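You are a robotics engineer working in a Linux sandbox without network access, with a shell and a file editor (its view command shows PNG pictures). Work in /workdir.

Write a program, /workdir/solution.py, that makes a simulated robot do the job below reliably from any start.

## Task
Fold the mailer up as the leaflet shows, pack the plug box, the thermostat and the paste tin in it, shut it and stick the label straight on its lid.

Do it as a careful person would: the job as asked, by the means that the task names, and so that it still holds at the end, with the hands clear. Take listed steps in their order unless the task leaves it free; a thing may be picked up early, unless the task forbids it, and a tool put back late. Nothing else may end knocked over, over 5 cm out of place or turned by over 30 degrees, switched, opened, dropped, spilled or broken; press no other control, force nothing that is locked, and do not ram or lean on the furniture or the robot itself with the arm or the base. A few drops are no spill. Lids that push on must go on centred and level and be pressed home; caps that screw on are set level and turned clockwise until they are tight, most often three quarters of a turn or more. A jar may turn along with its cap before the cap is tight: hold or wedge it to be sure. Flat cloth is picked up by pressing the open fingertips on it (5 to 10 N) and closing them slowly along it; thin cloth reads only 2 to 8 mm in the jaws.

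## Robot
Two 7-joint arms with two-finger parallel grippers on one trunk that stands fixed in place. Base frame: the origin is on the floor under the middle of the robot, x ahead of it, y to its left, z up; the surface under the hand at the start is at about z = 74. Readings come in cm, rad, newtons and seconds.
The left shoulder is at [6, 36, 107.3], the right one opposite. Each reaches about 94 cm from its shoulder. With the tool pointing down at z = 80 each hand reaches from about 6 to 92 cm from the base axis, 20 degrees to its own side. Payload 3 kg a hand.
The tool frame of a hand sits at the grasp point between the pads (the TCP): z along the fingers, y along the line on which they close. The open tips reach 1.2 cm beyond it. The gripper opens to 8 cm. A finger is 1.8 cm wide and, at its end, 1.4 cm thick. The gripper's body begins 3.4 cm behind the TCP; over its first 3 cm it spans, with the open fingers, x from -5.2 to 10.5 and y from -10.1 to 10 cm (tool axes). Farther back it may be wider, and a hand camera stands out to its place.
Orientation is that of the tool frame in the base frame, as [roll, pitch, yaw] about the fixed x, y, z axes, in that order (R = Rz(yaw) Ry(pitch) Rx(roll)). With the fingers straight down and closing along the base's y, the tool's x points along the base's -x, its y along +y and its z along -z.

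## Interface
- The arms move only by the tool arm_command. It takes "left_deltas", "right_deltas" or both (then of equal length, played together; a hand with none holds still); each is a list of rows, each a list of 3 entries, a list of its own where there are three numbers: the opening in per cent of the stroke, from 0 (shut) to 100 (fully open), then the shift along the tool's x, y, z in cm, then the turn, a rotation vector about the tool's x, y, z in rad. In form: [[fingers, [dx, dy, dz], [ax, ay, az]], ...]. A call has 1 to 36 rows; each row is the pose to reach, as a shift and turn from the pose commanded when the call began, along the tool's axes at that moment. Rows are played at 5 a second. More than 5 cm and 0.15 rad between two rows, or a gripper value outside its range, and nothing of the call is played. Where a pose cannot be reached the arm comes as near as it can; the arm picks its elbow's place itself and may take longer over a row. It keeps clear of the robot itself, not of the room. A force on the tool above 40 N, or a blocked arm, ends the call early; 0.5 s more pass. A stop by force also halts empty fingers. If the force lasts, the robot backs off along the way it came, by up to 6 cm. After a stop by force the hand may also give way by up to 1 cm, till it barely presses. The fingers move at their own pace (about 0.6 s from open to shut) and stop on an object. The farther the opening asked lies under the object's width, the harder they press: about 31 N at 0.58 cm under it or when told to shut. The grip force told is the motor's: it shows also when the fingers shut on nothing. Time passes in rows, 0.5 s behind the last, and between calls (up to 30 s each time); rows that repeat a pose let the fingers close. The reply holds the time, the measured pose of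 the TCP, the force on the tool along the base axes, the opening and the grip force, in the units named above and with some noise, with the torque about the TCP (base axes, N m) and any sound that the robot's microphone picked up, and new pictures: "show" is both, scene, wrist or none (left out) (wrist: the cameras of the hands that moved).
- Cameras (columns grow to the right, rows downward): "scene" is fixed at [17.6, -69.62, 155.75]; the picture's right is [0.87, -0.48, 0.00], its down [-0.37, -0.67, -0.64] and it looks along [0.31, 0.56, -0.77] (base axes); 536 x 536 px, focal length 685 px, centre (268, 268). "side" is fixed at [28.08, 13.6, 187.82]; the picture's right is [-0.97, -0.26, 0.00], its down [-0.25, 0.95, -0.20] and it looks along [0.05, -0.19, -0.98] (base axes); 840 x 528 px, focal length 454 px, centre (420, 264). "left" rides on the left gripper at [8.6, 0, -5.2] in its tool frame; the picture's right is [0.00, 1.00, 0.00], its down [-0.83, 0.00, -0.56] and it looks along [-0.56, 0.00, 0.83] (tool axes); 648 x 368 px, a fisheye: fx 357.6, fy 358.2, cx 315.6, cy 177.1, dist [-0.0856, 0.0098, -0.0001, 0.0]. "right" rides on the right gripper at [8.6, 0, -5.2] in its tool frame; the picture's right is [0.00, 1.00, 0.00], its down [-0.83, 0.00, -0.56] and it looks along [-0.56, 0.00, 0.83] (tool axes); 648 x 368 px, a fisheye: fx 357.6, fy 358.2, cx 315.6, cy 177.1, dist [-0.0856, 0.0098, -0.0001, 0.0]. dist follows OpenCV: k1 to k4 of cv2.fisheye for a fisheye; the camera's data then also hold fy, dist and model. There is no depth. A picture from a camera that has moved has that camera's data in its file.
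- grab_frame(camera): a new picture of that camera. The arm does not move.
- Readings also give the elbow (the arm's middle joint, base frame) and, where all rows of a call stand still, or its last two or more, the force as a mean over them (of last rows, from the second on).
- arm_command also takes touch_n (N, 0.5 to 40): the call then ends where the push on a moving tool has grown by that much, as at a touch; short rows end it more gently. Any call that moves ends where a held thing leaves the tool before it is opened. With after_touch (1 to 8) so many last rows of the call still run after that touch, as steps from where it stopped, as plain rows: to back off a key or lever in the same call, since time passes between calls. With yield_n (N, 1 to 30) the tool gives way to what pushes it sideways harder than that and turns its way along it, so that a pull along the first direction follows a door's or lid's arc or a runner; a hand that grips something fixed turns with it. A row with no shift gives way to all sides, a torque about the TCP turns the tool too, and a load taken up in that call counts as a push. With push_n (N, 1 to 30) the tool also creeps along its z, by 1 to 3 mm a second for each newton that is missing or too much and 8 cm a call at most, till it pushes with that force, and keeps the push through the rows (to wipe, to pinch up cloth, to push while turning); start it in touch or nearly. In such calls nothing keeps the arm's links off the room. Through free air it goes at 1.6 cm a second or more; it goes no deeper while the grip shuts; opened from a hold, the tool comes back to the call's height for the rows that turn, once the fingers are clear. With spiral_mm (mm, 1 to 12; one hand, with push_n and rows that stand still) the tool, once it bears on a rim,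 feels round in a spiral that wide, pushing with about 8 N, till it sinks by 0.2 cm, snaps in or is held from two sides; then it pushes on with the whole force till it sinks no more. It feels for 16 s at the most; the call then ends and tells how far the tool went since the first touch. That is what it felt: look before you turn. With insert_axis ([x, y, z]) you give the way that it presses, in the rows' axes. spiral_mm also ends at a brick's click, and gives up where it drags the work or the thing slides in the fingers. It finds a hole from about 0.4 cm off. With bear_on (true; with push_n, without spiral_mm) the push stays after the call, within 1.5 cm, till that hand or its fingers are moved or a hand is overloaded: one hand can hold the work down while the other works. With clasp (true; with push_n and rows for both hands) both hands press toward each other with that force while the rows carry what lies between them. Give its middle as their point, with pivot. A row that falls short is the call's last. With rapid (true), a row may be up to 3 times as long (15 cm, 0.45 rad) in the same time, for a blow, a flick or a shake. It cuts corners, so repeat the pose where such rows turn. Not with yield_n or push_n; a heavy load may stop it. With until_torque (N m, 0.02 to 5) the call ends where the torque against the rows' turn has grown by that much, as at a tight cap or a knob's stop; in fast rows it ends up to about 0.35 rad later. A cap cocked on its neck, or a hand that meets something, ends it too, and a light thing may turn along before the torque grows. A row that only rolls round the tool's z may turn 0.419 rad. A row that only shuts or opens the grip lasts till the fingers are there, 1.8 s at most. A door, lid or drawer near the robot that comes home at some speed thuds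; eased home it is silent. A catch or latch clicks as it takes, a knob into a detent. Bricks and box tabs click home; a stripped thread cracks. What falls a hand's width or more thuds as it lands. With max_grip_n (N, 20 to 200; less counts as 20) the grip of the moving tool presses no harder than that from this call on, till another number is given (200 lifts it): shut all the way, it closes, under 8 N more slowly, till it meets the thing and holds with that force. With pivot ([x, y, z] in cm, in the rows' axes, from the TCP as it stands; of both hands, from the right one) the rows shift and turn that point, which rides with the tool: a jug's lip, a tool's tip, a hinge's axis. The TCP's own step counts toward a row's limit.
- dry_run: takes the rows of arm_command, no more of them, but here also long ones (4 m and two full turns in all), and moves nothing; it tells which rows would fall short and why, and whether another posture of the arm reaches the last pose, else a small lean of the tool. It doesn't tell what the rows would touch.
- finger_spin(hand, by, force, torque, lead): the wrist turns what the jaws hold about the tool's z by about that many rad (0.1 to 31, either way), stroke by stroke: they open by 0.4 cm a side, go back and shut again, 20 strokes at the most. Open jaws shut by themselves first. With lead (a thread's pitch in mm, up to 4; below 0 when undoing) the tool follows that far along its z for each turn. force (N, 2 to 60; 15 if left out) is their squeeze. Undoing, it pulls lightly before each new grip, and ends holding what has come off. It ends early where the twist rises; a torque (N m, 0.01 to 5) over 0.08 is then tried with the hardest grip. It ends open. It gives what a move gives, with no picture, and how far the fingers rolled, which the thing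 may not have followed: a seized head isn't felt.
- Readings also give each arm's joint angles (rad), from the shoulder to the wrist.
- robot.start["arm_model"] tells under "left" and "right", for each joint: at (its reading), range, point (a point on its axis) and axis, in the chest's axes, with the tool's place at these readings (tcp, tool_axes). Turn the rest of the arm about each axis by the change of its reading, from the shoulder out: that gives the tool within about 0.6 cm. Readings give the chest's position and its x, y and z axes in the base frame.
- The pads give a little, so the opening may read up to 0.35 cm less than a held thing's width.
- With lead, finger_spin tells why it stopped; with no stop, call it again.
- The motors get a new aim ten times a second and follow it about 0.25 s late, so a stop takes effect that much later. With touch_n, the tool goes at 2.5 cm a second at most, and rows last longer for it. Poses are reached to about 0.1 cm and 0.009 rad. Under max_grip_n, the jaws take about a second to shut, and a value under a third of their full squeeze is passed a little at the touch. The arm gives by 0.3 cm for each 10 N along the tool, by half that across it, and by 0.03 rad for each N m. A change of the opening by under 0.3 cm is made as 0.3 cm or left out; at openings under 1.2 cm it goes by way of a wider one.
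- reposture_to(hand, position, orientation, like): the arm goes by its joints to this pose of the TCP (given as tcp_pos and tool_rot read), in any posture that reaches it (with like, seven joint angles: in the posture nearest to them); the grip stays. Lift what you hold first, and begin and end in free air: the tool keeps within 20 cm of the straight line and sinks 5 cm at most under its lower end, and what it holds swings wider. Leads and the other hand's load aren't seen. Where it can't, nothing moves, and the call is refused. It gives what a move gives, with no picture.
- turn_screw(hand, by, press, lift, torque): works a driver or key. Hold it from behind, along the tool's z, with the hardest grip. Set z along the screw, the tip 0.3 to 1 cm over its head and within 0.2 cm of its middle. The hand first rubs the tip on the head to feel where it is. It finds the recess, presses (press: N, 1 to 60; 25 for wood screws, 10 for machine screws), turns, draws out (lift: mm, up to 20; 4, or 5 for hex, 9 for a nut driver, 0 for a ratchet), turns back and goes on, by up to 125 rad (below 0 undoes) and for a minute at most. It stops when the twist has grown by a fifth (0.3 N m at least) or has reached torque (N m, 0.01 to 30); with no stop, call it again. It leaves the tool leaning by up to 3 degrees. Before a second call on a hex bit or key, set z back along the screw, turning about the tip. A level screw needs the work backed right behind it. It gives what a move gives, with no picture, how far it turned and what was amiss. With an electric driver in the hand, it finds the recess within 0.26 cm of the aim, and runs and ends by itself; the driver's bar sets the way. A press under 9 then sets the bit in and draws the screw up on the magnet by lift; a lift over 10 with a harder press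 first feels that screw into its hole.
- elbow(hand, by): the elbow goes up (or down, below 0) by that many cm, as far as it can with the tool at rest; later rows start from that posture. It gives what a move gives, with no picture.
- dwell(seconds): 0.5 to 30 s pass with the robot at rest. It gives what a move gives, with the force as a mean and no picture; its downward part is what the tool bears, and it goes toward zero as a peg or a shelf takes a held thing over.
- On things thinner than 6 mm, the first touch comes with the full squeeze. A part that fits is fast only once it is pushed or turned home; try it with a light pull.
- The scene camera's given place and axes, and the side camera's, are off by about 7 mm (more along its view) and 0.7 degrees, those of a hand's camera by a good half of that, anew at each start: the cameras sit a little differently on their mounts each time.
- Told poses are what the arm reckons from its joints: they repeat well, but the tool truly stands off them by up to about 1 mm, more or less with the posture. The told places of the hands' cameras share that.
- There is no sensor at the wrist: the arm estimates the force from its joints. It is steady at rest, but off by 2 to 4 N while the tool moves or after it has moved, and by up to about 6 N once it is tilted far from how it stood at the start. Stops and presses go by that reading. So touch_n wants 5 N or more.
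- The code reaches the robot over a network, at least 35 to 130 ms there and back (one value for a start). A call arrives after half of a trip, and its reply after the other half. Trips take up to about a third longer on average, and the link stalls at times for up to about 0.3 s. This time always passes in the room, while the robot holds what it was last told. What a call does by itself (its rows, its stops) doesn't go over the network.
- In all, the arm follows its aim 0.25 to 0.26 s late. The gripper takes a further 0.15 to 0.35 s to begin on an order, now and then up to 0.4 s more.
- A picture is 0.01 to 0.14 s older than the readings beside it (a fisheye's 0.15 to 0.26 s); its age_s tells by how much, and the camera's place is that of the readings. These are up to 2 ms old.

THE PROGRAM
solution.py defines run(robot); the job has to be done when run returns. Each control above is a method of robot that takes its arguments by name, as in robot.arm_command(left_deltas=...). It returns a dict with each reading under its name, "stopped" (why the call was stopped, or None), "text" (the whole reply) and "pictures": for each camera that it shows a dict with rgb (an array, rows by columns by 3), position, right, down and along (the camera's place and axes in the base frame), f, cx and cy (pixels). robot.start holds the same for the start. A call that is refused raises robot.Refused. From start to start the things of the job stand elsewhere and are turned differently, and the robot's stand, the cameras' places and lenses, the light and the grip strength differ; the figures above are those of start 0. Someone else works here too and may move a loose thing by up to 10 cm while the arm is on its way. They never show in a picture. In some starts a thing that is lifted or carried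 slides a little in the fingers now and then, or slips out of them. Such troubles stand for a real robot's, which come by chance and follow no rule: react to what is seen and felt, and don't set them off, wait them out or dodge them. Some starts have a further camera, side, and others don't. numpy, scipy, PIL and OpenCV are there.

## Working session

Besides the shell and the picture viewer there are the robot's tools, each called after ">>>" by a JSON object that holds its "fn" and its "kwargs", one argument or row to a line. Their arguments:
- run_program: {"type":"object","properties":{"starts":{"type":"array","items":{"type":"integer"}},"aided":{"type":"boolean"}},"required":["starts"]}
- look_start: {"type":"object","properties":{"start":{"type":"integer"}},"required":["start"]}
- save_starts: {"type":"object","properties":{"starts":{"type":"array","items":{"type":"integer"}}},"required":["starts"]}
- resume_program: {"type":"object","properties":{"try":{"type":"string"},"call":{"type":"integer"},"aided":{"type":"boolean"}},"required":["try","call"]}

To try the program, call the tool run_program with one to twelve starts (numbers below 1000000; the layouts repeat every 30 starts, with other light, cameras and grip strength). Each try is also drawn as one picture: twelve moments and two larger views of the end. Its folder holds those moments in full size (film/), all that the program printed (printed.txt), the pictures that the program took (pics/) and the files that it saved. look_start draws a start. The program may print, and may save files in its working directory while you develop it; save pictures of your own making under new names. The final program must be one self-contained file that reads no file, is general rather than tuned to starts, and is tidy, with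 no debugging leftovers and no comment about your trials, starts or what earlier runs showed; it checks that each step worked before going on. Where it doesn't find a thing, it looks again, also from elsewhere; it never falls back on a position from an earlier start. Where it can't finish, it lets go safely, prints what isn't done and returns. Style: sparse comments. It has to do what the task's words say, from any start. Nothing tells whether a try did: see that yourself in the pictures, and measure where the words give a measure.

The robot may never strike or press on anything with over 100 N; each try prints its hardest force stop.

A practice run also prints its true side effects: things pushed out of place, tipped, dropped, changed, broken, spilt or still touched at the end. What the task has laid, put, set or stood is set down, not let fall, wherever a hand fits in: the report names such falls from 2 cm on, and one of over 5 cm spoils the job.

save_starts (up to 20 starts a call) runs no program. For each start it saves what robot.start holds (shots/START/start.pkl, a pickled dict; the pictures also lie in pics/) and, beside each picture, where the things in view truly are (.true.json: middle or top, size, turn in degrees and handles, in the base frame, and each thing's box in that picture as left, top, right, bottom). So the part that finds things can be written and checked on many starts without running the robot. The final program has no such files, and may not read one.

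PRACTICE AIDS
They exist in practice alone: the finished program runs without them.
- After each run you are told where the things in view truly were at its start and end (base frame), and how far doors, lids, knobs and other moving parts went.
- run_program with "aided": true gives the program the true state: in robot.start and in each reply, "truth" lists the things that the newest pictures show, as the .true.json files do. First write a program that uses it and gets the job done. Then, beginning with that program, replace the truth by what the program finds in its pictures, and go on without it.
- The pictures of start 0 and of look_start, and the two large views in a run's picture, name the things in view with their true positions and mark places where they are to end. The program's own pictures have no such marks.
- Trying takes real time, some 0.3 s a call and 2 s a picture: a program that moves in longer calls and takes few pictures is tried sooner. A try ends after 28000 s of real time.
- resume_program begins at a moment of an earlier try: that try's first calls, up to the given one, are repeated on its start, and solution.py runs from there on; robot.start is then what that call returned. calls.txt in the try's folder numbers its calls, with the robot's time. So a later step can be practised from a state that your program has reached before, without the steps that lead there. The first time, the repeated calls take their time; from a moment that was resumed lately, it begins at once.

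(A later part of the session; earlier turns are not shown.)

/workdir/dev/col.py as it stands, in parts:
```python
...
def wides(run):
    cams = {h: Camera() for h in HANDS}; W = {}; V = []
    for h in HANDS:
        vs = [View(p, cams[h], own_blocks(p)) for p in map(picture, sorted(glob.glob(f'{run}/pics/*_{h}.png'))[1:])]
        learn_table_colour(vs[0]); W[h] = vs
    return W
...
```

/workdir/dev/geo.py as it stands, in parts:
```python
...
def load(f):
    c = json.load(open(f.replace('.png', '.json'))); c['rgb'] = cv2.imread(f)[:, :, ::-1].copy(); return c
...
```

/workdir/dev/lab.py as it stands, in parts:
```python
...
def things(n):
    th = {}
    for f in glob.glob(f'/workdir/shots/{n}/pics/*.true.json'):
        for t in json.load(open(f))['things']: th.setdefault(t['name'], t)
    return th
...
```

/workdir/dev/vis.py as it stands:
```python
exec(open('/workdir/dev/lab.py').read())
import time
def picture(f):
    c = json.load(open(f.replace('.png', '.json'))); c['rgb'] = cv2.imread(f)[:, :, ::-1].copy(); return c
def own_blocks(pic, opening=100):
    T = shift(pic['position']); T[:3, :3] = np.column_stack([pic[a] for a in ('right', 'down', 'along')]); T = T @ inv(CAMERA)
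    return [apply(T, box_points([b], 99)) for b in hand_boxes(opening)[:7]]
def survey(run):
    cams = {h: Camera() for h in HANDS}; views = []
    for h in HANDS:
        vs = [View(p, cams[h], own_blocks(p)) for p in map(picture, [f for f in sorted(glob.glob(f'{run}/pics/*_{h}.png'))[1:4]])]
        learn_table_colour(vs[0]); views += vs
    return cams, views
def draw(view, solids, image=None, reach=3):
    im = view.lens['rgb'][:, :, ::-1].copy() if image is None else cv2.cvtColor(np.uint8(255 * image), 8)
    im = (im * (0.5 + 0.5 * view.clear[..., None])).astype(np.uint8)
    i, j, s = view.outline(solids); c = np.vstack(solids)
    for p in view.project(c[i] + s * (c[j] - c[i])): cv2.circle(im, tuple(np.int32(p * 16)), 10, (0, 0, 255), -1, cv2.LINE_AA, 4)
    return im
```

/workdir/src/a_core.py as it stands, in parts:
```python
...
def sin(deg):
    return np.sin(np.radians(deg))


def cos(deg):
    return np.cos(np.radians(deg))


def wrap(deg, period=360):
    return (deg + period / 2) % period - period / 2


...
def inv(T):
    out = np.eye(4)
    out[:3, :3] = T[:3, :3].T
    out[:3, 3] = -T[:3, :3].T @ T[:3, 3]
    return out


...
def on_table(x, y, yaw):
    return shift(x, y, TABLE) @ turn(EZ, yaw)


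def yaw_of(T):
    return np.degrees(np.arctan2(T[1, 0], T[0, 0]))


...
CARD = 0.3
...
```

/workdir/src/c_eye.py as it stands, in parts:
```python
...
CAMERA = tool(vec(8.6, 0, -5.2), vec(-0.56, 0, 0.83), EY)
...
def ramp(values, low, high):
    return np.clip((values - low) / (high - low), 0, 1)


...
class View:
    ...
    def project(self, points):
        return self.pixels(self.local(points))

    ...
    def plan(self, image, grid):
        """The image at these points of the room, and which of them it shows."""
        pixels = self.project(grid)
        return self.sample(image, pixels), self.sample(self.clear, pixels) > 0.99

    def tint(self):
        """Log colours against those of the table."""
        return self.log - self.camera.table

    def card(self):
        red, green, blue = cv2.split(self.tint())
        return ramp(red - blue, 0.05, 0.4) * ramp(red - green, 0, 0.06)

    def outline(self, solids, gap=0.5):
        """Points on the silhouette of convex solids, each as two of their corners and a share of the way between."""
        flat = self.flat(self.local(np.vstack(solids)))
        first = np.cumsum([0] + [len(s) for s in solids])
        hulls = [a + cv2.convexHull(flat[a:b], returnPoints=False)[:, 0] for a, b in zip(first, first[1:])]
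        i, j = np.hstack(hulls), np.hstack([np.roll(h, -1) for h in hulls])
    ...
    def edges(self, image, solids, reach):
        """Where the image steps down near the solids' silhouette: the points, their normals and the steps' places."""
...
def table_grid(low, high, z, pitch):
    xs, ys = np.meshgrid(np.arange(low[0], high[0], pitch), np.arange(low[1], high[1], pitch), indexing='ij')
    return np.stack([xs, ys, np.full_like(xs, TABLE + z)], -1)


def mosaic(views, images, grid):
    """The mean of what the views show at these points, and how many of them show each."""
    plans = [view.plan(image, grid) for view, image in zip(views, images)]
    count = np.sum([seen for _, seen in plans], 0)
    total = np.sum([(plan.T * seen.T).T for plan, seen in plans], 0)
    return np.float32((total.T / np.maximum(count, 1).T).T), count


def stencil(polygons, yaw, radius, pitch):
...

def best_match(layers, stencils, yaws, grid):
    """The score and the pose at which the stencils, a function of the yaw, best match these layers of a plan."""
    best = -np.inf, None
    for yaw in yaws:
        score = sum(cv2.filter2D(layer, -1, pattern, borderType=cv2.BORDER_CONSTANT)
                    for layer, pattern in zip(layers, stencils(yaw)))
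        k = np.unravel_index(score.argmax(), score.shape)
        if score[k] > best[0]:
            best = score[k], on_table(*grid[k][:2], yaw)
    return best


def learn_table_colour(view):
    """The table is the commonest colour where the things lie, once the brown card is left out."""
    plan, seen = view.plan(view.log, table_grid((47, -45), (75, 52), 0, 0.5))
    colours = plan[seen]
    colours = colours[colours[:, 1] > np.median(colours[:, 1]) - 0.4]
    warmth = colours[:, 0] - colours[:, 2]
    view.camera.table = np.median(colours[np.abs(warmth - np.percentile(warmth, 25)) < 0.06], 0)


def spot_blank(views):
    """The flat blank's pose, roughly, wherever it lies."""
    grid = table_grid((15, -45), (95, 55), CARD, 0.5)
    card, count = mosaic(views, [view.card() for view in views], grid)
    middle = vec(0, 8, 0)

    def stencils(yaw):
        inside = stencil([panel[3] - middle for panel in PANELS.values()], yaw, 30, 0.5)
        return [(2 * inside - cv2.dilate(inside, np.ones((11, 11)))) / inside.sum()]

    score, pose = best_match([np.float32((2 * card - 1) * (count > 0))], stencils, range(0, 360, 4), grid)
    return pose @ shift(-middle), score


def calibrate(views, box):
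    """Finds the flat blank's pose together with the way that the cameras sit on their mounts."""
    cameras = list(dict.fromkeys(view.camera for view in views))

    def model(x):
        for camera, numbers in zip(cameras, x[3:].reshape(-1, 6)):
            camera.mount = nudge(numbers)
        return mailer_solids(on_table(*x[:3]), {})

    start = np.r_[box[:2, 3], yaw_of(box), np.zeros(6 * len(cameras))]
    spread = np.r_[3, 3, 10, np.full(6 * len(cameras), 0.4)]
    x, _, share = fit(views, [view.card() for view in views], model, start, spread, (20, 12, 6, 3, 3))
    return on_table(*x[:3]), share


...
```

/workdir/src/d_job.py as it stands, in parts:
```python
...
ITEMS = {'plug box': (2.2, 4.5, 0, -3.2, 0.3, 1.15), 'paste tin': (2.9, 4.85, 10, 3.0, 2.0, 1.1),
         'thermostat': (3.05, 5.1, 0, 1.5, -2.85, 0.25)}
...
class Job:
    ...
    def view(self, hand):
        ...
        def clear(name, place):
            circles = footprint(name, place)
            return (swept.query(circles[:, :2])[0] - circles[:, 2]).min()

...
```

View /workdir/pics/a.png

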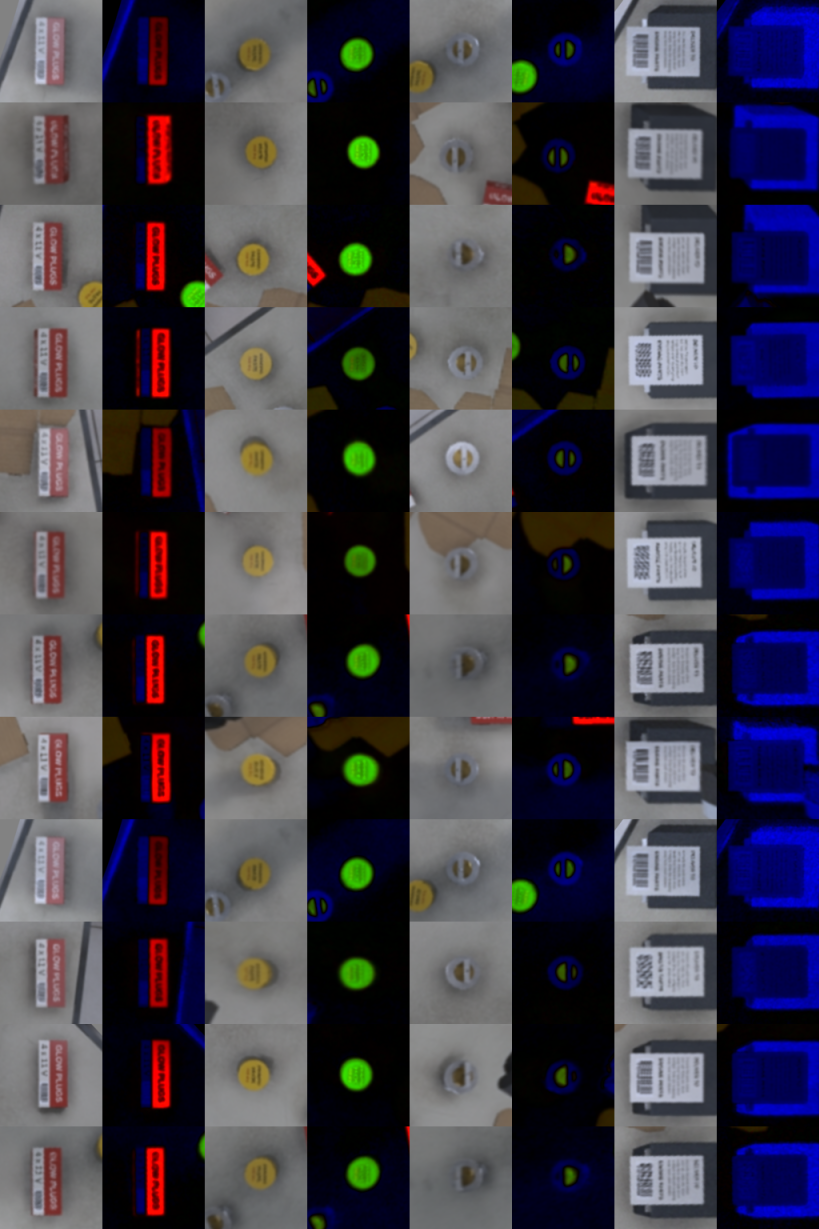

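```bash
cd /workdir && python - <<'EOF'
p='src/c_eye.py'; s=open(p).read()
s=s.replace('''        return ramp(red - blue, 0.05, 0.4) * ramp(red - green, 0, 0.06)
''','''        return ramp(red - blue, 0.05, 0.4) * ramp(red - green, 0, 0.06)

    def hues(self):
        red, green, blue = cv2.split(self.tint())
        return {'red': ramp(red - green - np.maximum(green - blue, 0), 0.08, 0.25), 'steel': ramp(blue - red, 0, 0.1),
                'yellow': ramp(2 * green - red - blue, 0.15, 0.4), 'light': ramp(green, -0.7, -0.2)}
''')
s=s.replace('''def calibrate(views, box):''','''def disc(radius):
    return np.array([(radius * cos(a), radius * sin(a), 0) for a in range(0, 360, 10)])


def oblong(left, right, near, far):
    return np.array([(left, near, 0), (right, near, 0), (right, far, 0), (left, far, 0)])


# For each thing the height of its top and its patches there: a hue, where it is and the surround that lacks it.
LOOKS = {
    'plug box': (1.8, [('red', oblong(-2.25, 0.25, -5.25, 5.25), oblong(-3, 1, -6, 6)),
                       ('steel', oblong(0.25, 2.25, -5.25, 5.25), oblong(-0.5, 3, -6, 6))]),
    'paste tin': (2.4, [('yellow', disc(2.45), disc(3.2))]),
    'thermostat': (2.45, [('yellow', disc(1.7), disc(2.5)), ('steel', disc(2.6), disc(3.2))]),
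    'label': (7.5, [('light', oblong(-3.8, 3.8, -1.5, 5.7), oblong(-5, 5, -1.5, 6.9))]),
}


def spot(name, views, low, high):
    """The score and the pose of the best match for a thing within this part of the table."""
    height, patches = LOOKS[name]
    hues = [view.hues() for view in views]
    yaws = range(0, 360, 5) if name in ('plug box', 'label') else [-90]

    def stencils(yaw):
        pairs = [[stencil([shape], yaw, 9, pitch) for shape in shapes] for _, *shapes in patches]
        return [inner / inner.sum() - (outer - inner) / (outer - inner).sum() for inner, outer in pairs]

    for pitch in (0.25, 0.07):
        grid = table_grid(low, high, height, pitch)
        layers = [mosaic(views, [image[hue] for image in hues], grid)[0] for hue, *_ in patches]
        score, pose = best_match(layers, stencils, yaws, grid)
        low, high = pose[:2, 3] - 9.5, pose[:2, 3] + 9.5
        yaws = yaw_of(pose) + np.arange(-4, 4.1, 0.5) if len(yaws) > 1 else yaws
    return score, pose


def calibrate(views, box):''')
open(p,'w').write(s)
EOF
cat > dev/col2.py <<'EOF'
__name__ = 'x'; exec(open('/workdir/dev/col.py').read())
E = json.load(open('/workdir/dev/edges.json'))
for run in sorted(glob.glob('/workdir/runs/09[01]_start*')):
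    n = int(run.split('start')[1]); th = things(n); W = wides(run); near, left = E[str(n)]
    views = W['left'][1:4] + W['right'][1:4]; calibrate(views, spot_blank(views)[0]); out = ''; t0 = time.time()
    def err(name, r):
        t = th[name]; a = wrap(yaw_of(r[1]) - t['yaw'] + 90 * (name == 'plug box')) if name in ('plug box', 'label') else 0
        return ' %s %.2f %s %.1f' % (name[:2], r[0], np.round(r[1][:2, 3] - t['centre'][:2], 1), a)
    for name in LOOKS: out += err(name, spot(name, [W['left'][0], W['right'][0]], (near - 8, -50), (near + 50, left)))
    print(n, out, '%.1fs' % (time.time() - t0))
    if '091' in run:
        c = np.array(th['label']['centre'][:2]); out = err('label', spot('label', [W['right'][4]], c - 20, c + 20))
        for v in W['left'][4:7]:
            tcp = (v.told @ inv(CAMERA))[:2, 3]; name = min(ITEMS, key=lambda k: np.linalg.norm(th[k]['centre'][:2] - tcp))
            if np.linalg.norm(th[name]['centre'][:2] - tcp) < 1: out += err(name, spot(name, [v], tcp - 15, tcp + 15))
        print('   close', out)
EOF
python dev/col2.py
```

```text
0  pl 1.17 [-0.1 -0.1] -1.0 pa 0.78 [-0.  -0.2] 0.0 th 0.43 [-17.1 -79.1] 0.0 la 0.92 [-0.2  0.1] -1.0 1.3s
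13  pl 0.84 [0.6 0.2] 1.0 pa 0.86 [0.1 0. ] 0.0 th 0.38 [ 31.9 -81.9] 0.0 la 0.84 [0.4 0.1] -0.5 1.2s
18  pl 1.05 [0.  0.1] -1.0 pa 0.83 [0.1 0. ] 0.0 th 0.38 [17.9 31.4] 0.0 la 0.87 [ 0.  -0.1] 0.5 1.2s
2  pl 1.00 [ 0.  -0.2] 0.0 pa 0.72 [-0.1 -0.1] 0.0 th 0.52 [23.4 43.1] 0.0 la 0.88 [ 0.3 -0.2] 0.0 1.2s
22  pl 1.15 [0.2 0.4] 0.0 pa 0.83 [0.1 0.2] 0.0 th 0.39 [ 23.3 -17.3] 0.0 la 0.83 [ 0.7 -0.1] -1.5 1.2s
3  pl 0.83 [0.1 0.3] -0.5 pa 0.82 [-0.   0.2] 0.0 th 0.41 [-30.9 -67.1] 0.0 la 0.88 [0.3 0.1] -0.0 1.2s
5  pl 1.08 [-0.3  0.1] -0.5 pa 0.81 [-0.2 -0.1] 0.0 th 0.38 [ 8.2 25.2] 0.0 la 0.71 [-28.3 -24.1] -77.0 1.2s
6  pl 1.06 [-0.  -0.2] 0.0 pa 0.79 [-0.1 -0.1] 0.0 th 0.38 [ 14.5 -14.2] 0.0 la 0.90 [ 0.4 -0.3] -0.5 1.2s
0  pl 1.12 [-0.2 -0.1] -1.0 pa 0.78 [-0.  -0.1] 0.0 th 0.42 [-17. -79.] 0.0 la 0.92 [-0.1  0.1] -1.0 1.2s
   close  la 0.93 [0.1 0.1] -1.0 pl 1.36 [-0.2 -0.2] -0.0 pa 0.93 [-0.2  0. ] 0.0 th 0.53 [-0.  -0.1] 0.0
17  pl 1.06 [-0.1 -0.1] -0.5 pa 0.77 [-0.2  0.1] 0.0 th 0.38 [ 36.5 -98.9] 0.0 la 0.80 [ 0.7 -0.3] 0.0 1.2s
   close  la 0.93 [ 0.3 -0.2] 0.0 pl 1.22 [ 0.1 -0.1] 0.5 th 0.68 [ 0. -0.] 0.0
21  pl 1.14 [-0.   0.2] 0.0 pa 0.86 [-0.1  0.1] 0.0 th 0.46 [-38.6 -56.9] 0.0 la 0.91 [ 0.3 -0.2] 0.0 1.2s
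   close  la 0.94 [0.2 0. ] 0.0 pl 1.32 [-0.2 -0.1] 0.0 pa 0.94 [-0.4  0.1] 0.0 th 0.81 [-0.2 -0. ] 0.0
5  pl 1.10 [-0.2  0. ] -0.5 pa 0.81 [-0.1 -0.2] 0.0 th 0.38 [ 8.4 24.9] 0.0 la 0.71 [-28.3 -24.1] -77.0 1.3s
   close  la 0.94 [ 0.2 -0. ] 0.5 pl 1.26 [-0.4 -0.3] 2.0 pa 0.95 [-0.4 -0.1] 0.0
```

```bash
cd /workdir && python - <<'EOF'
p='src/c_eye.py'; s=open(p).read()
a=s.index("# For each thing the height"); b=s.index("def spot(name")
s=s[:a]+'''# For each thing the height of its top and its patches there: a hue, an area and its surround, and their weights.
LOOKS = {
    'plug box': (1.8, [('red', oblong(-2.25, 0.25, -5.25, 5.25), oblong(-3, 1, -6, 6), 0.7, -0.7),
                       ('steel', oblong(0.25, 2.25, -5.25, 5.25), oblong(-0.5, 3, -6, 6), 0.4, -0.4)]),
    'paste tin': (2.4, [('yellow', disc(2.45), disc(3.2), 1, -1)]),
    'thermostat': (2.45, [('yellow', disc(1.8), disc(2.7), 1.5, -3), ('steel', disc(2.6), disc(3.2), 0.5, -0.5)]),
    'label': (7.5, [('dark', oblong(-3.8, 3.8, -1.5, 5.7), oblong(-5, 5, -1.5, 6.9), -1, 1)]),
}


'''+s[b:]
s=s.replace("""        pairs = [[stencil([shape], yaw, 9, pitch) for shape in shapes] for _, *shapes in patches]
        return [inner / inner.sum() - (outer - inner) / (outer - inner).sum() for inner, outer in pairs]
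""","""        for _, area, surround, weight, counterweight in patches:
            inner = stencil([area], yaw, 9, pitch)
            outer = stencil([surround], yaw, 9, pitch) - inner
            yield inner * (weight / inner.sum()) + outer * (counterweight / outer.sum())
""").replace("'light': ramp(green, -0.7, -0.2)","'dark': ramp(-green, 0.2, 0.7)")
open(p,'w').write(s)
EOF
sed -i "s/views = W\['left'\]\[1:4\] + W\['right'\]\[1:4\];/views = W['left'][1:4] + W['right'][1:4] + (W['left'][4:6] + W['right'][4:5] if '091' in run and len(sys.argv) > 1 else []);/; s/^__name__ = 'x';/import sys; __name__ = 'x';/" dev/col2.py; python dev/col2.py; python dev/col2.py 1 | grep close
```

```text
0  pl 0.66 [-0.1 -0.1] -1.0 pa 0.78 [-0.  -0.2] 0.0 th 0.21 [-17.1 -79.1] 0.0 la 0.92 [-0.2  0.1] -1.0 1.3s
13  pl 0.48 [0.6 0.2] 1.0 pa 0.86 [0.1 0. ] 0.0 th 0.19 [ 31.9 -81.9] 0.0 la 0.84 [0.4 0.1] -0.5 1.3s
18  pl 0.62 [0.  0.2] -1.0 pa 0.83 [0.1 0. ] 0.0 th 0.26 [ 0.1 -0. ] 0.0 la 0.77 [ 0.1 -0.1] 3.0 1.2s
2  pl 0.63 [ 0.  -0.2] 0.0 pa 0.72 [-0.1 -0.1] 0.0 th 0.26 [23.4 43.1] 0.0 la 0.88 [ 0.3 -0.2] 0.0 1.2s
22  pl 0.66 [0.2 0.4] 0.0 pa 0.83 [0.1 0.2] 0.0 th 0.25 [0.  0.4] 0.0 la 0.83 [ 0.7 -0.1] -1.5 1.2s
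3  pl 0.52 [-0.   0.3] -0.5 pa 0.82 [-0.   0.2] 0.0 th 0.21 [-30.9 -67.1] 0.0 la 0.88 [0.3 0.1] -0.0 1.2s
5  pl 0.63 [-0.3  0.1] -0.5 pa 0.81 [-0.2 -0.1] 0.0 th 0.19 [ 8.2 25.2] 0.0 la 0.84 [ 0.3 -0.2] 0.5 1.2s
6  pl 0.63 [-0.1 -0.2] 0.0 pa 0.79 [-0.1 -0.1] 0.0 th 0.19 [-28.1  24.7] 0.0 la 0.76 [ 0.3 -0.3] -0.5 1.2s
0  pl 0.62 [-0.1 -0.1] -0.5 pa 0.78 [-0.  -0.1] 0.0 th 0.21 [-17. -79.] 0.0 la 0.92 [-0.1  0.1] -1.0 1.2s
   close  la 0.93 [0.1 0.1] -1.0 pl 0.76 [-0.2 -0.2] -0.0 pa 0.93 [-0.2  0. ] 0.0 th 0.51 [-0.  -0.1] 0.0
17  pl 0.62 [-0.1 -0.1] -0.5 pa 0.77 [-0.2  0.1] 0.0 th 0.19 [ 36.5 -98.9] 0.0 la 0.80 [ 0.7 -0.3] 0.0 1.2s
   close  la 0.93 [ 0.3 -0.2] 0.0 pl 0.70 [0.1 0. ] 0.5 th 0.53 [ 0. -0.] 0.0
21  pl 0.67 [-0.   0.2] 0.0 pa 0.86 [-0.1  0.1] 0.0 th 0.28 [-0.1 -0.1] 0.0 la 0.91 [ 0.3 -0.2] 0.0 1.2s
   close  la 0.94 [0.2 0. ] 0.0 pl 0.76 [-0.2 -0.1] 0.0 pa 0.94 [-0.4  0.1] 0.0 th 0.63 [-0.2 -0. ] 0.0
5  pl 0.63 [-0.2 -0. ] 2.0 pa 0.81 [-0.1 -0.2] 0.0 th 0.19 [ 8.4 24.9] 0.0 la 0.80 [ 0.4 -0.4] 1.5 1.2s
   close  la 0.94 [ 0.2 -0. ] 0.5 pl 0.72 [-0.4 -0.3] 2.0 pa 0.95 [-0.4 -0.1] 0.0
   close  la 0.94 [0.  0.1] -1.0 pl 0.77 [-0.3 -0.1] -0.0 pa 0.94 [-0.2 -0. ] 0.0 th 0.51 [-0.1 -0.1] 0.0
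   close  la 0.94 [ 0.2 -0.2] 0.0 pl 0.72 [0.1 0.2] 0.5 th 0.54 [-0. -0.] 0.0
   close  la 0.95 [0.2 0. ] 0.0 pl 0.76 [-0.2  0. ] 0.0 pa 0.95 [-0.3  0.1] 0.0 th 0.63 [-0.1  0. ] 0.0
   close  la 0.94 [ 0.2 -0. ] 0.5 pl 0.73 [-0.5 -0.3] 2.0 pa 0.95 [-0.3  0. ] 0.0
```

```bash
cd /workdir && python - <<'EOF'
p='src/c_eye.py'; s=open(p).read()
s=s.replace("def spot(name, views, low, high):","def spot(name, view, low, high):").replace("    hues = [view.hues() for view in views]\n","    hues = view.hues()\n")
s=s.replace("        layers = [mosaic(views, [image[hue] for image in hues], grid)[0] for hue, *_ in patches]\n","        layers = [np.multiply(*view.plan(hues[hue], grid)) for hue, *_ in patches]\n")
s=s.replace("disc(3.2), 0.5, -0.5)","disc(3.2), 0.4, -0.4)")
open(p,'w').write(s)
p='dev/col2.py'; s=open(p).read()
s=s.replace("spot(name, [W['left'][0], W['right'][0]],","spot(name, W['right' if name == 'label' else 'left'][0],").replace("[W['right'][4]]","W['right'][4]").replace("spot(name, [v]","spot(name, v")
open(p,'w').write(s)
EOF
python dev/col2.py
```

```text
0  pl 0.76 [-0.2 -0.2] -1.0 pa 0.91 [-0.1 -0.3] 0.0 th 0.23 [7.8 0.8] 0.0 la 0.92 [-0.2  0.1] -1.0 1.1s
13  pl 0.54 [ 0.6 -0.1] 0.0 pa 0.93 [0.1 0. ] 0.0 th 0.27 [ 0.2 -0.1] 0.0 la 0.91 [0.4 0.1] -0.5 1.2s
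18  pl 0.72 [-0.1 -0. ] -1.5 pa 0.92 [-0.  0.] 0.0 th 0.31 [ 0.1 -0.1] 0.0 la 0.81 [ 0.2 -0.1] 3.0 1.1s
2  pl 0.74 [ 0.  -0.2] 0.0 pa 0.84 [ 0.2 -0.3] 0.0 th 0.64 [-8.8  1.4] 0.0 la 0.89 [ 0.3 -0.1] 0.0 1.1s
22  pl 0.73 [0.2 0.2] 0.0 pa 0.87 [0.  0.2] 0.0 th 0.30 [-0.   0.3] 0.0 la 0.91 [0.5 0.1] -1.5 1.1s
3  pl 0.65 [0.  0.1] -0.5 pa 0.89 [0.1 0. ] 0.0 th 0.26 [0.2 0.1] 0.0 la 0.89 [0.2 0.1] 0.5 1.2s
5  pl 0.71 [-0.4 -0.1] -0.5 pa 0.89 [-0.3 -0.2] 0.0 th 0.64 [-9.1 -3.7] 0.0 la 0.93 [ 0.3 -0.1] 0.5 1.1s
6  pl 0.71 [ 0.1 -0.2] 0.0 pa 0.83 [ 0.1 -0.1] 0.0 th 0.28 [ 0.1 -0. ] 0.0 la 0.76 [ 0.3 -0.3] -0.5 1.2s
0  pl 0.74 [-0.3 -0.2] -1.0 pa 0.92 [-0.1 -0.2] 0.0 th 0.24 [7.8 0.8] 0.0 la 0.92 [-0.1  0.1] -1.0 1.2s
   close  la 0.93 [0.1 0.1] -1.0 pl 0.76 [-0.2 -0.2] -0.0 pa 0.93 [-0.2  0. ] 0.0 th 0.48 [-0.  -0.1] 0.0
17  pl 0.76 [ 0.  -0.1] 0.5 pa 0.87 [-0.1  0. ] 0.0 th 0.27 [-0.1 -0. ] 0.0 la 0.89 [ 0.3 -0.1] 0.0 1.1s
   close  la 0.93 [ 0.3 -0.2] 0.0 pl 0.70 [0.1 0. ] 0.5 th 0.49 [ 0. -0.] 0.0
21  pl 0.78 [-0.  0.] 0.0 pa 0.92 [-0.1  0.1] 0.0 th 0.32 [-0.1 -0.1] 0.0 la 0.92 [ 0.2 -0. ] 0.0 1.1s
   close  la 0.94 [0.2 0. ] 0.0 pl 0.76 [-0.2 -0.1] 0.0 pa 0.94 [-0.4  0.1] 0.0 th 0.57 [-0.2 -0. ] 0.0
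5  pl 0.72 [-0.3 -0.2] -0.5 pa 0.90 [-0.2 -0.2] 0.0 th 0.60 [-8.9 -3.8] 0.0 la 0.93 [ 0.3 -0.1] 0.5 1.1s
   close  la 0.94 [ 0.2 -0. ] 0.5 pl 0.72 [-0.4 -0.3] 2.0 pa 0.95 [-0.4 -0.1] 0.0
```

```bash
cd /workdir && python - <<'EOF'
p='src/c_eye.py'; s=open(p).read()
a=s.index("def best_match("); b=s.index("def learn_table_colour")
s=s[:a]+'''def best_match(layers, stencils, yaws, grid):
    """The score and the pose at which the stencils, a function of the yaw, best match these layers of a plan."""
    best = -np.inf, None
    for yaw in yaws:
        score = sum(cv2.matchTemplate(layer, pattern, cv2.TM_CCORR) for layer, pattern in zip(layers, stencils(yaw)))
        k = np.unravel_index(score.argmax(), score.shape) + (np.array(grid.shape[:2]) - score.shape) // 2
        if score.max() > best[0]:
            best = score.max(), on_table(*grid[k[0], k[1], :2], yaw)
    return best


'''+s[b:]
s=s.replace("grid = table_grid((15, -45), (95, 55), CARD, 0.5)","grid = table_grid((-5, -65), (115, 85), CARD, 0.5)")
s=s.replace("grid = table_grid(low, high, height, pitch)","grid = table_grid(np.subtract(low, 9), np.add(high, 9), height, pitch)").replace("pose[:2, 3] - 9.5, pose[:2, 3] + 9.5","pose[:2, 3] - 0.8, pose[:2, 3] + 0.8")
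s=s.replace("ramp(2 * green - red - blue, 0.15, 0.4)","ramp(2 * green - red - blue, 0.12, 0.32)").replace("disc(2.7), 1.5, -3)","disc(2.7), 2, -4)")
open(p,'w').write(s)
p='dev/col2.py'; s=open(p).read()
s=s.replace("    print(n, out,","""    v = W['left'][0]; keep = v.clear.copy()
    for name in ITEMS:
        v.clear = keep.copy(); cv2.circle(v.clear, tuple(np.int32(v.project(np.array(th[name]['centre'])))), 50 if name == 'plug box' else 25, 0, -1); out += ' %.2f' % spot(name, v, (near - 8, -50), (near + 50, left))[0]
    v.clear = keep
    print(n, out,""")
open(p,'w').write(s)
EOF
python dev/col2.py
```

```text
0  pl 0.76 [-0.2 -0.1] -1.0 pa 0.89 [-0.  -0.2] 0.0 th 0.35 [-0.  -0.3] 0.0 la 0.92 [-0.2  0.1] -1.0 0.26 0.07 0.16 0.8s
13  pl 0.54 [ 0.6 -0.1] 0.0 pa 0.93 [0.1 0. ] 0.0 th 0.43 [ 0.1 -0.1] 0.0 la 0.91 [0.4 0.1] -0.5 0.25 0.08 0.14 1.2s
18  pl 0.72 [-0.1 -0. ] -1.5 pa 0.90 [ 0. -0.] 0.0 th 0.50 [ 0.  -0.1] 0.0 la 0.81 [ 0.2 -0.1] 3.0 0.17 0.10 0.14 0.8s
2  pl 0.73 [ 0.  -0.2] 0.0 pa 0.92 [ 0.2 -0.2] 0.0 th 0.54 [ 0.1 -0.2] 0.0 la 0.89 [ 0.3 -0.1] 0.0 0.19 0.09 0.16 1.2s
22  pl 0.73 [0.1 0.2] 0.0 pa 0.83 [0.1 0.2] 0.0 th 0.43 [0.  0.3] 0.0 la 0.91 [0.5 0.1] -1.5 0.21 0.06 0.13 0.8s
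3  pl 0.65 [0.1 0. ] -0.5 pa 0.93 [0.1 0. ] 0.0 th 0.39 [0.2 0.1] 0.0 la 0.89 [0.2 0.1] 0.5 0.26 0.06 0.18 1.2s
5  pl 0.71 [-0.3 -0.1] -0.5 pa 0.86 [-0.3 -0.2] 0.0 th 0.46 [ 0.1 -0.1] 0.0 la 0.93 [ 0.3 -0.1] 0.5 0.16 0.12 0.15 1.2s
6  pl 0.71 [ 0.1 -0.2] 0.0 pa 0.78 [ 0.  -0.1] 0.0 th 0.44 [0.1 0. ] 0.0 la 0.76 [ 0.4 -0.3] -0.5 0.20 0.08 0.15 0.8s
0  pl 0.74 [-0.2 -0.2] -0.0 pa 0.91 [-0.1 -0.2] 0.0 th 0.38 [-0.1 -0.3] 0.0 la 0.92 [-0.1  0.1] -1.0 0.26 0.08 0.16 0.8s
   close  la 0.93 [0.1 0.1] -1.0 pl 0.76 [-0.2 -0.2] -0.0 pa 0.93 [-0.1  0. ] 0.0 th 0.82 [-0.  -0.1] 0.0
17  pl 0.76 [ 0.1 -0.1] 0.5 pa 0.83 [-0.1 -0. ] 0.0 th 0.41 [-0.1  0. ] 0.0 la 0.89 [ 0.3 -0.2] 0.0 0.20 0.07 0.13 1.2s
   close  la 0.93 [ 0.3 -0.2] 0.0 pl 0.70 [ 0.1 -0. ] 0.5 th 0.81 [ 0. -0.] 0.0
21  pl 0.79 [-0.  0.] 0.0 pa 0.89 [-0.1  0. ] 0.0 th 0.54 [-0.1 -0. ] 0.0 la 0.92 [ 0.2 -0.1] 0.0 0.28 0.12 0.22 0.8s
   close  la 0.95 [0.1 0. ] 0.0 pl 0.76 [-0.3 -0.1] 0.0 pa 0.95 [-0.4  0.1] 0.0 th 0.91 [-0.2  0. ] 0.0
5  pl 0.72 [-0.2 -0.2] -0.5 pa 0.86 [-0.1 -0.2] 0.0 th 0.44 [ 0.4 -0.1] 0.0 la 0.93 [ 0.3 -0.1] 0.5 0.18 0.12 0.16 1.2s
   close  la 0.94 [0.2 0. ] 0.5 pl 0.72 [-0.4 -0.4] 2.0 pa 0.94 [-0.4 -0.1] 0.0
```

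```bash
cd /workdir; cat dev/l2.py dev/l3.py; for r in 084 085 086 087 088 089; do [ -d runs/${r}_start15 ] && { echo == $r; cut -c1-200 runs/${r}_start15/printed.txt | tail -14; }; done
```

```text
TAB, LABEL = 3.8, 11.4
def tab_fork(tab, main, opening, out=0):
    z = vec(0, cos(75), -sin(75))
    edge = vec(2.4, LABEL / 2 - (LABEL - TAB) * cos(main) - TAB * cos(tab) - out, (LABEL - TAB) * sin(main) + TAB * sin(tab))
    return with_pad(tool(vec(0, 0, 0), z, EX), -EY, 0, edge + np.interp(tab, (0, 60), (0.8, 1.7)) * z, opening)

def run(robot):
    J = Aided(robot); rig = J.rig; h = 'right'
    def tell(tag, F=None, cams=('right', 'side', 'left', 'scene')):
        T = {}
        for c in cams:
            for t in robot.grab_frame(camera=c)['truth']: T.setdefault(t['name'], t)
            if 'label' in T and tag != 'start': break
        t = T.get('label')
        if t and F is not None: print(tag, apply(inv(F), t['centre']), 'yaw %.1f' % (t['yaw'] - yaw_of(F)), 'tilt', t['tilt'], np.array(t['foot_top_z']) - F[2, 3], 'F', rig.force(h), rig.width(h), rig.reply['right_grasp_force'], ''.join(SOUNDS)); SOUNDS.clear()
        return T
    B = J.box = on_table(52.85, 6.95, -93.9)
    if MOCK: J.folds.update(KNOWN, lid=90, tuck=90, **{'left wing': 90, 'right wing': 90}); rig.rest('left'); rig.rest('right')
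    T = tell('start'); L = shift(T['label']['centre']) @ turn(EZ, T['label']['yaw'])
    at = lambda F, *a: (F @ tab_fork(*a)[0], a[2])
    way = [at(L, a, 0, np.interp(a, (25, 75), (100, 18))) for a in span(-6, 75, 3)]
    first = at(L, -6, 0, 100, 1)
    rig.travel(h, [back_off(first[0], 5), first[0]] + [P for P, _ in way], 95, 100)
    rig.go(h, [first, way[0]], step=0.5)
    rig.go(h, way, step=0.15)
    rig.go(h, [at(L, 75, 0, 0)], step=0.25, max_grip_n=200); rig.grip(h, 0); tell('shut', L)
    rig.go(h, [at(L, 75, b, 0) for b in span(0, 30, 3)]); tell('peel', L)
    rig.go(h, [shift(0, 0, 9) @ at(L, 75, 40, 0)[0]], step=0.5); tell('off', L)
    G = B @ shift(2, 0.16, 6.8)
    lay = [at(G, 75, b, 0) for b in span(50, 0, 3)]
    top = shift(B[:3, :3] @ vec(0, 1, 0)) @ at(G, 75, 77, 0)[0]
    rig.go(h, [shift(0, 0, 3) @ top], step=2); tell('above', G)
    rig.go(h, [top], step=0.5); tell('touch', G)
    rig.go(h, lay[:1], step=0.3); tell('50', G)
    rig.go(h, lay[:12]); tell('18', G)
    rig.go(h, lay[11:16]); tell('6', G)
    d = vec(cos(150), sin(150), 0); P = B @ tool(vec(-0.7, 4.2, 6.8), -d * sin(35) - EZ * cos(35), d, at=(0.9, 0, TIP))
    rig.travel('left', [shift(B[:3, :3] @ vec(-12, 0, 8)) @ P, shift(0, 0, 1) @ P], 92, 0)
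    rig.go('left', [shift(0, 0, 1) @ P], step=1.5); tell('near', G, ('left',))
    print(rig.touch('left', [shift(0, 0, -0.8) @ P], 0.1), apply(inv(B) @ rig.pose('left'), (0.9, 0, TIP)))
    rig.bear('left', 8); tell('pinned', G, ('left',)); print(apply(inv(B) @ rig.pose('left'), (0.9, 0, TIP)), rig.force('left'))
    rig.go(h, [at(G, 75, 6, 25)], step=0.25); tell('open', G)
    rig.go(h, [shift(B[:3, :3] @ vec(0, -1.5, 1)) @ rig.aim[h]], step=0.2); tell('out', G)
    rig.go(h, [shift(B[:3, :3] @ vec(0, -2, 5)) @ rig.aim[h]], step=0.5); tell('up', G)
    rig.rest(h); rig.relax('left'); tell('end', G, ('left',))

PART = 3.8
def label_fork(tab, middle, opening, lap, x=2.0):
    """In the label's frame: the fork with its near pad behind the tab, while the two hinges stand at these angles."""
    z = vec(0, cos(70), -sin(70))
    edge = vec(x, PART * (0.5 - cos(middle) - cos(tab)), PART * (sin(middle) + sin(tab)))
    return with_pad(tool(vec(0, 0, 0), z, EX), -EY, 0, edge + lap * z, opening)

def run(robot):
    J = Aided(robot); rig = J.rig; h = 'right'
    def tell(tag, F=None, cams=('right', 'side', 'left', 'scene')):
        T = {}
        for c in cams:
            for t in robot.grab_frame(camera=c)['truth']: T.setdefault(t['name'], t)
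            if 'label' in T and tag != 'start': break
        t = T.get('label')
        if t and F is not None: print(tag, apply(inv(F), t['centre']), 'yaw %.1f' % (t['yaw'] - yaw_of(F)), 'tilt', t['tilt'], np.array(t['foot_top_z']) - F[2, 3], rig.width(h), ''.join(SOUNDS)); SOUNDS.clear()
        return T
    B = J.box = on_table(52.85, 6.95, -93.9)
    T = tell('start'); L = shift(T['label']['centre']) @ turn(EZ, T['label']['yaw'])
    at = lambda F, *a: (F @ label_fork(*a)[0], a[2])
    M = L @ shift(0, 0, 0.25)
    way = [at(M, a, 0, np.interp(a, (35, 70), (100, 18)), np.interp(a, (0, 45), (1.7, 1.3))) for a in span(-8, 70, 3)]
    first = M @ shift(0, -0.6, 0) @ inv(M) @ way[0][0]
    rig.travel(h, [back_off(first, 5), first] + [P for P, _ in way], 95, 100)
    rig.go(h, [first, way[0]], step=0.5)
    rig.go(h, way, step=0.2); tell('70', L)
    rig.grip(h, 0, max_grip_n=20); tell('shut', L)
    rig.grip(h, 0, max_grip_n=200); tell('hard', L); print(rig.reply['right_grasp_force'])
    rig.go(h, [shift(L[:3, :3] @ vec(0, 1.5, 3)) @ rig.aim[h], shift(L[:3, :3] @ vec(0, 4, 12)) @ rig.aim[h]], step=0.5); tell('off', L)
    G = B @ shift(2, 0.16, 6.8); down = at(G, 70, 15, 0, 2.0)[0]
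    lay = [G @ shift(0, y, z) @ inv(G) @ down for y, z in ((5.5, 9), (5.5, 6.3), (3.2, 5.4), (1.2, 3), (0.3, 1.2), (0, 0))]
    rig.go(h, lay[:1], step=2); rig.go(h, lay[1:], step=0.3); tell('0', G)
    d = vec(cos(150), sin(150), 0); P = B @ tool(vec(-0.5, 4.0, 6.8), -d * sin(35) - EZ * cos(35), d, at=(0.9, 0, TIP))
    rig.travel('left', [shift(B[:3, :3] @ vec(-12, 0, 8)) @ P, shift(0, 0, 1) @ P], 92, 0)
    rig.go('left', [shift(0, 0, 1) @ P], step=1.5)
    for z in (0.6, 0.0, -0.15, -0.3, -0.5):
        rig.go('left', [shift(0, 0, z) @ P], step=0.1); rig.wait(0.6); F = rig.force('left')[2]
        rig.go('left', [shift(0, 0, 1) @ P], step=0.3)
        rig.go(h, [shift(B[:3, :3] @ vec(0, 2.6, 4.6)) @ down], step=0.2); tell('z%.2f F%.1f' % (z, F), G)
        rig.go(h, [down], step=0.2)
    rig.go(h, [shift(B[:3, :3] @ vec(0, 2.6, 4.6)) @ down], step=0.3); tell('lift', G, ('left',))
    rig.go(h, [shift(B[:3, :3] @ vec(0, 3.6, 6.6)) @ down], step=0.3); tell('lift', G, ('left',)); print(rig.force(h))
    rig.go(h, [shift(B[:3, :3] @ vec(0, 5, 9)) @ down], step=0.3); tell('lift', G, ('left',)); print(rig.force(h))
== 084
off [ 0.26 -0.43 13.6 ] yaw 4.0 tilt 78 [ 8.  19.2] F [-1.7  2.3 -0.6] 0.04 28.1 
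above [ 0.23  4.65 10.1 ] yaw 3.9 tilt 77 [ 4.5 15.7] F [-2.1 -0.3  0. ] 0.04 28.5 
touch [0.23 4.65 7.1 ] yaw 3.9 tilt 79 [ 1.5 12.7] F [-1.3  1.6  1.9] 0.04 27.9 
50 [0.21 0.54 5.6 ] yaw 1.9 tilt 79 [ 0.  11.1] F [-0.1  0.1  1.5] 0.04 27.5 
18 [0.01 0.53 3.8 ] yaw 3.9 tilt 44 [-0.1  7.6] F [-1.2  0.9  1.2] 0.04 27.6 
6 [0.11 0.53 3.  ] yaw 3.9 tilt 34 [0.  6.1] F [-2.1  1.7  1.5] 0.04 28.1 
near [0.1  0.63 3.  ] yaw 2.9 tilt 34 [0.  6.1] F [-0.8  0.6  1.5] 0.04 27.9 
True [-0.59  4.17  6.84]
pinned [0.1  0.63 3.  ] yaw 2.9 tilt 37 [0.  6.1] F [ 1.7  1.6 -0.3] 0.04 28.3 
[-0.58  4.18  6.8 ] [-2.7 -1.3  7.4]
open [0.11 0.44 2.9 ] yaw 2.9 tilt 44 [-0.2  5.9] F [-1.4  1.2  1.5] 2.04 0.2 
out [0.13 0.14 2.5 ] yaw 2.9 tilt 35 [-0.2  5.3] F [-1.   0.9 -0.2] 2.04 0.2 
up [ 0.22 -1.06 -0.2 ] yaw 2.9 tilt 2 [-0.4  0. ] F [-1.1  0.7  1.2] 2.04 0.1 
end [ 0.22 -1.06 -0.2 ] yaw 2.9 tilt 2 [-0.3  0. ] F [-1.6  2.5  0.9] 2.04 0.1 
== 085
s75 [0.02 0.94 2.5 ] yaw 0.0 tilt 33 [0. 5.] F [-1.2  1.2  0.8] 1.43 0.1 
shut [-0.    0.58  2.  ] yaw 1.0 tilt 20 [0.  4.1] F [-1.3  1.8  1.1] 0.89 27.7 
peel [0.14 0.55 3.9 ] yaw 3.0 tilt 45 [0.  7.9] F [-1.9  1.   0.3] 0.89 28.7 
off [ 0.19  1.05 13.8 ] yaw 4.0 tilt 47 [ 9.7 17.9] F [-0.3  2.   0. ] 0.9 28.1 
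off [ 0.19  1.05 13.8 ] yaw 4.0 tilt 47 [ 9.7 17.9] F [-0.3  2.   0. ] 0.9 28.1 
up 3.3000000000000025
0 [0.8  2.09 1.6 ] yaw -8.1 tilt 17 [-0.3  3.4] F [-3.1 -4.4 25.6] 0.94 28.1 
z0.30 F-0.3 [2.75 1.52 2.6 ] yaw -32.1 tilt 41 [-0.2  5.4] F [1.8 1.5 6.7] 0.94 27.5 
z0.03 F-0.6 [2.44 1.6  2.5 ] yaw -29.1 tilt 40 [-0.2  5.3] F [1.5 2.3 6.2] 0.96 27.8 
z-0.05 F-0.9 [2.44 1.6  2.5 ] yaw -29.1 tilt 41 [-0.2  5.3] F [2.6 2.6 5.5] 0.97 27.7 
z-0.15 F1.3 [2.54 1.6  2.6 ] yaw -30.1 tilt 42 [-0.2  5.4] F [1.4 3.8 6.4] 0.98 27.5 
z-0.30 F3.5 [2.54 1.6  2.6 ] yaw -31.1 tilt 44 [-0.2  5.5] F [-0.1  2.2  7.1] 1.01 28.0 
lift [1.52 4.84 3.8 ] yaw -32.1 tilt 52 [-0.8  8.3] F [-2.4  1.6 -1. ] 1.04 28.1 
lift [1.07 8.42 6.  ] yaw -70.1 tilt 77 [ 1. 11.] F [-2.5  2.   1.3] 1.06 28.2 
== 086
[0, 0] 31 [0.07 0.27 1.1 ] yaw 0.0 tilt 0 [0.  2.2] 7.98 
  70 [0.03 1.3  1.8 ] yaw 0.0 tilt 0 [0.  3.7] 1.48 
[0.2, 0] 31 [0.02 0.36 1.2 ] yaw 0.0 tilt 0 [0.  2.4] 7.99 
  70 [0.02 1.53 1.9 ] yaw 0.0 tilt 0 [0.  3.8] 1.39 
[-0.2, 0] 31 [0.03 0.14 1.  ] yaw 0.0 tilt 0 [0.  1.9] 8.0 
  70 [-0.    1.17  1.8 ] yaw 0.0 tilt 0 [0.  3.6] 1.45 
[0, 0.2] 31 [0.07 0.27 1.1 ] yaw 0.0 tilt 0 [0.  2.2] 8.0 
  70 [0.07 0.86 2.5 ] yaw 0.0 tilt 32 [0. 5.] 1.4 
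== 087
hard [0.02 2.11 1.8 ] yaw 0.0 tilt 0 [0.  3.6] 0.04 
27.8
off [ 0.02  3.28 10.2 ] yaw 0.0 tilt 74 [ 4.7 15.7] 0.04 
0 [0.02 1.83 1.6 ] yaw 0.9 tilt 1 [-0.2  3.4] 0.04 
z0.60 F-2.3 [0.02 3.24 3.9 ] yaw -0.1 tilt 68 [-0.1  8. ] 0.04 
z0.00 F-0.9 [0.13 3.14 3.7 ] yaw -0.1 tilt 70 [-0.6  8. ] 0.02 
z-0.15 F3.9 [-0.06  3.03  3.3 ] yaw 0.9 tilt 62 [-1.4  8. ] 0.04 
z-0.30 F7.1 [0.04 2.94 3.1 ] yaw 0.9 tilt 62 [-1.7  7.9] 0.02 
z-0.50 F12.2 [-0.06  2.93  3.1 ] yaw 0.9 tilt 61 [-1.7  8. ] 0.02 
lift [-0.06  3.03  3.1 ] yaw 0.9 tilt 63 [-1.9  8. ] 0.02 
lift [0.01 3.44 4.5 ] yaw 1.9 tilt 86 [-0.6  9.7] 0.02 
[-2.4  0.9 -1. ]
lift [0.96 2.7  6.2 ] yaw 0.9 tilt 86 [ 0.2 12.2] 0.02 
[-2.3  2.6 -0.8]
== 088
Traceback (most recent call last):
  File "solution.py", line 1017, in run
    rig.play({h: [(W @ C[h], 0) for W in way] for h in HANDS}); B = goal; print(goal[:2, 3], yaw_of(goal)); J.sync('moved')
    ~~~~~~~~^^^^^^^^^^^^^^^^^^^^^^^^^^^^^^^^^^^^^^^^^^^^^^^^^^
  File "solution.py", line 944, in _heard
    try: return _play(self, *a, **k)
                ~~~~~^^^^^^^^^^^^^^^
  File "solution.py", line 355, in play
    raise Stopped(self.reply['stopped'] or short)
<run_path>.Stopped: stopped in row 13 (right hand): the force on the tool passed its limit at 40 N (the readings are from after the stop); the commanded pose is now the measured one
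== 089
Traceback (most recent call last):
  File "solution.py", line 1018, in run
    rig.play({h: [(W @ C[h], 0) for W in way] for h in HANDS}); B = goal; print(goal[:2, 3], yaw_of(goal)); J.sync('moved')
    ~~~~~~~~^^^^^^^^^^^^^^^^^^^^^^^^^^^^^^^^^^^^^^^^^^^^^^^^^^
  File "solution.py", line 944, in _heard
    try: return _play(self, *a, **k)
                ~~~~~^^^^^^^^^^^^^^^
  File "solution.py", line 355, in play
    raise Stopped(self.reply['stopped'] or short)
<run_path>.Stopped: stopped in row 7 (left hand): the force on the tool passed its limit at 40 N (the readings are from after the stop); the commanded pose is now the measured one
```

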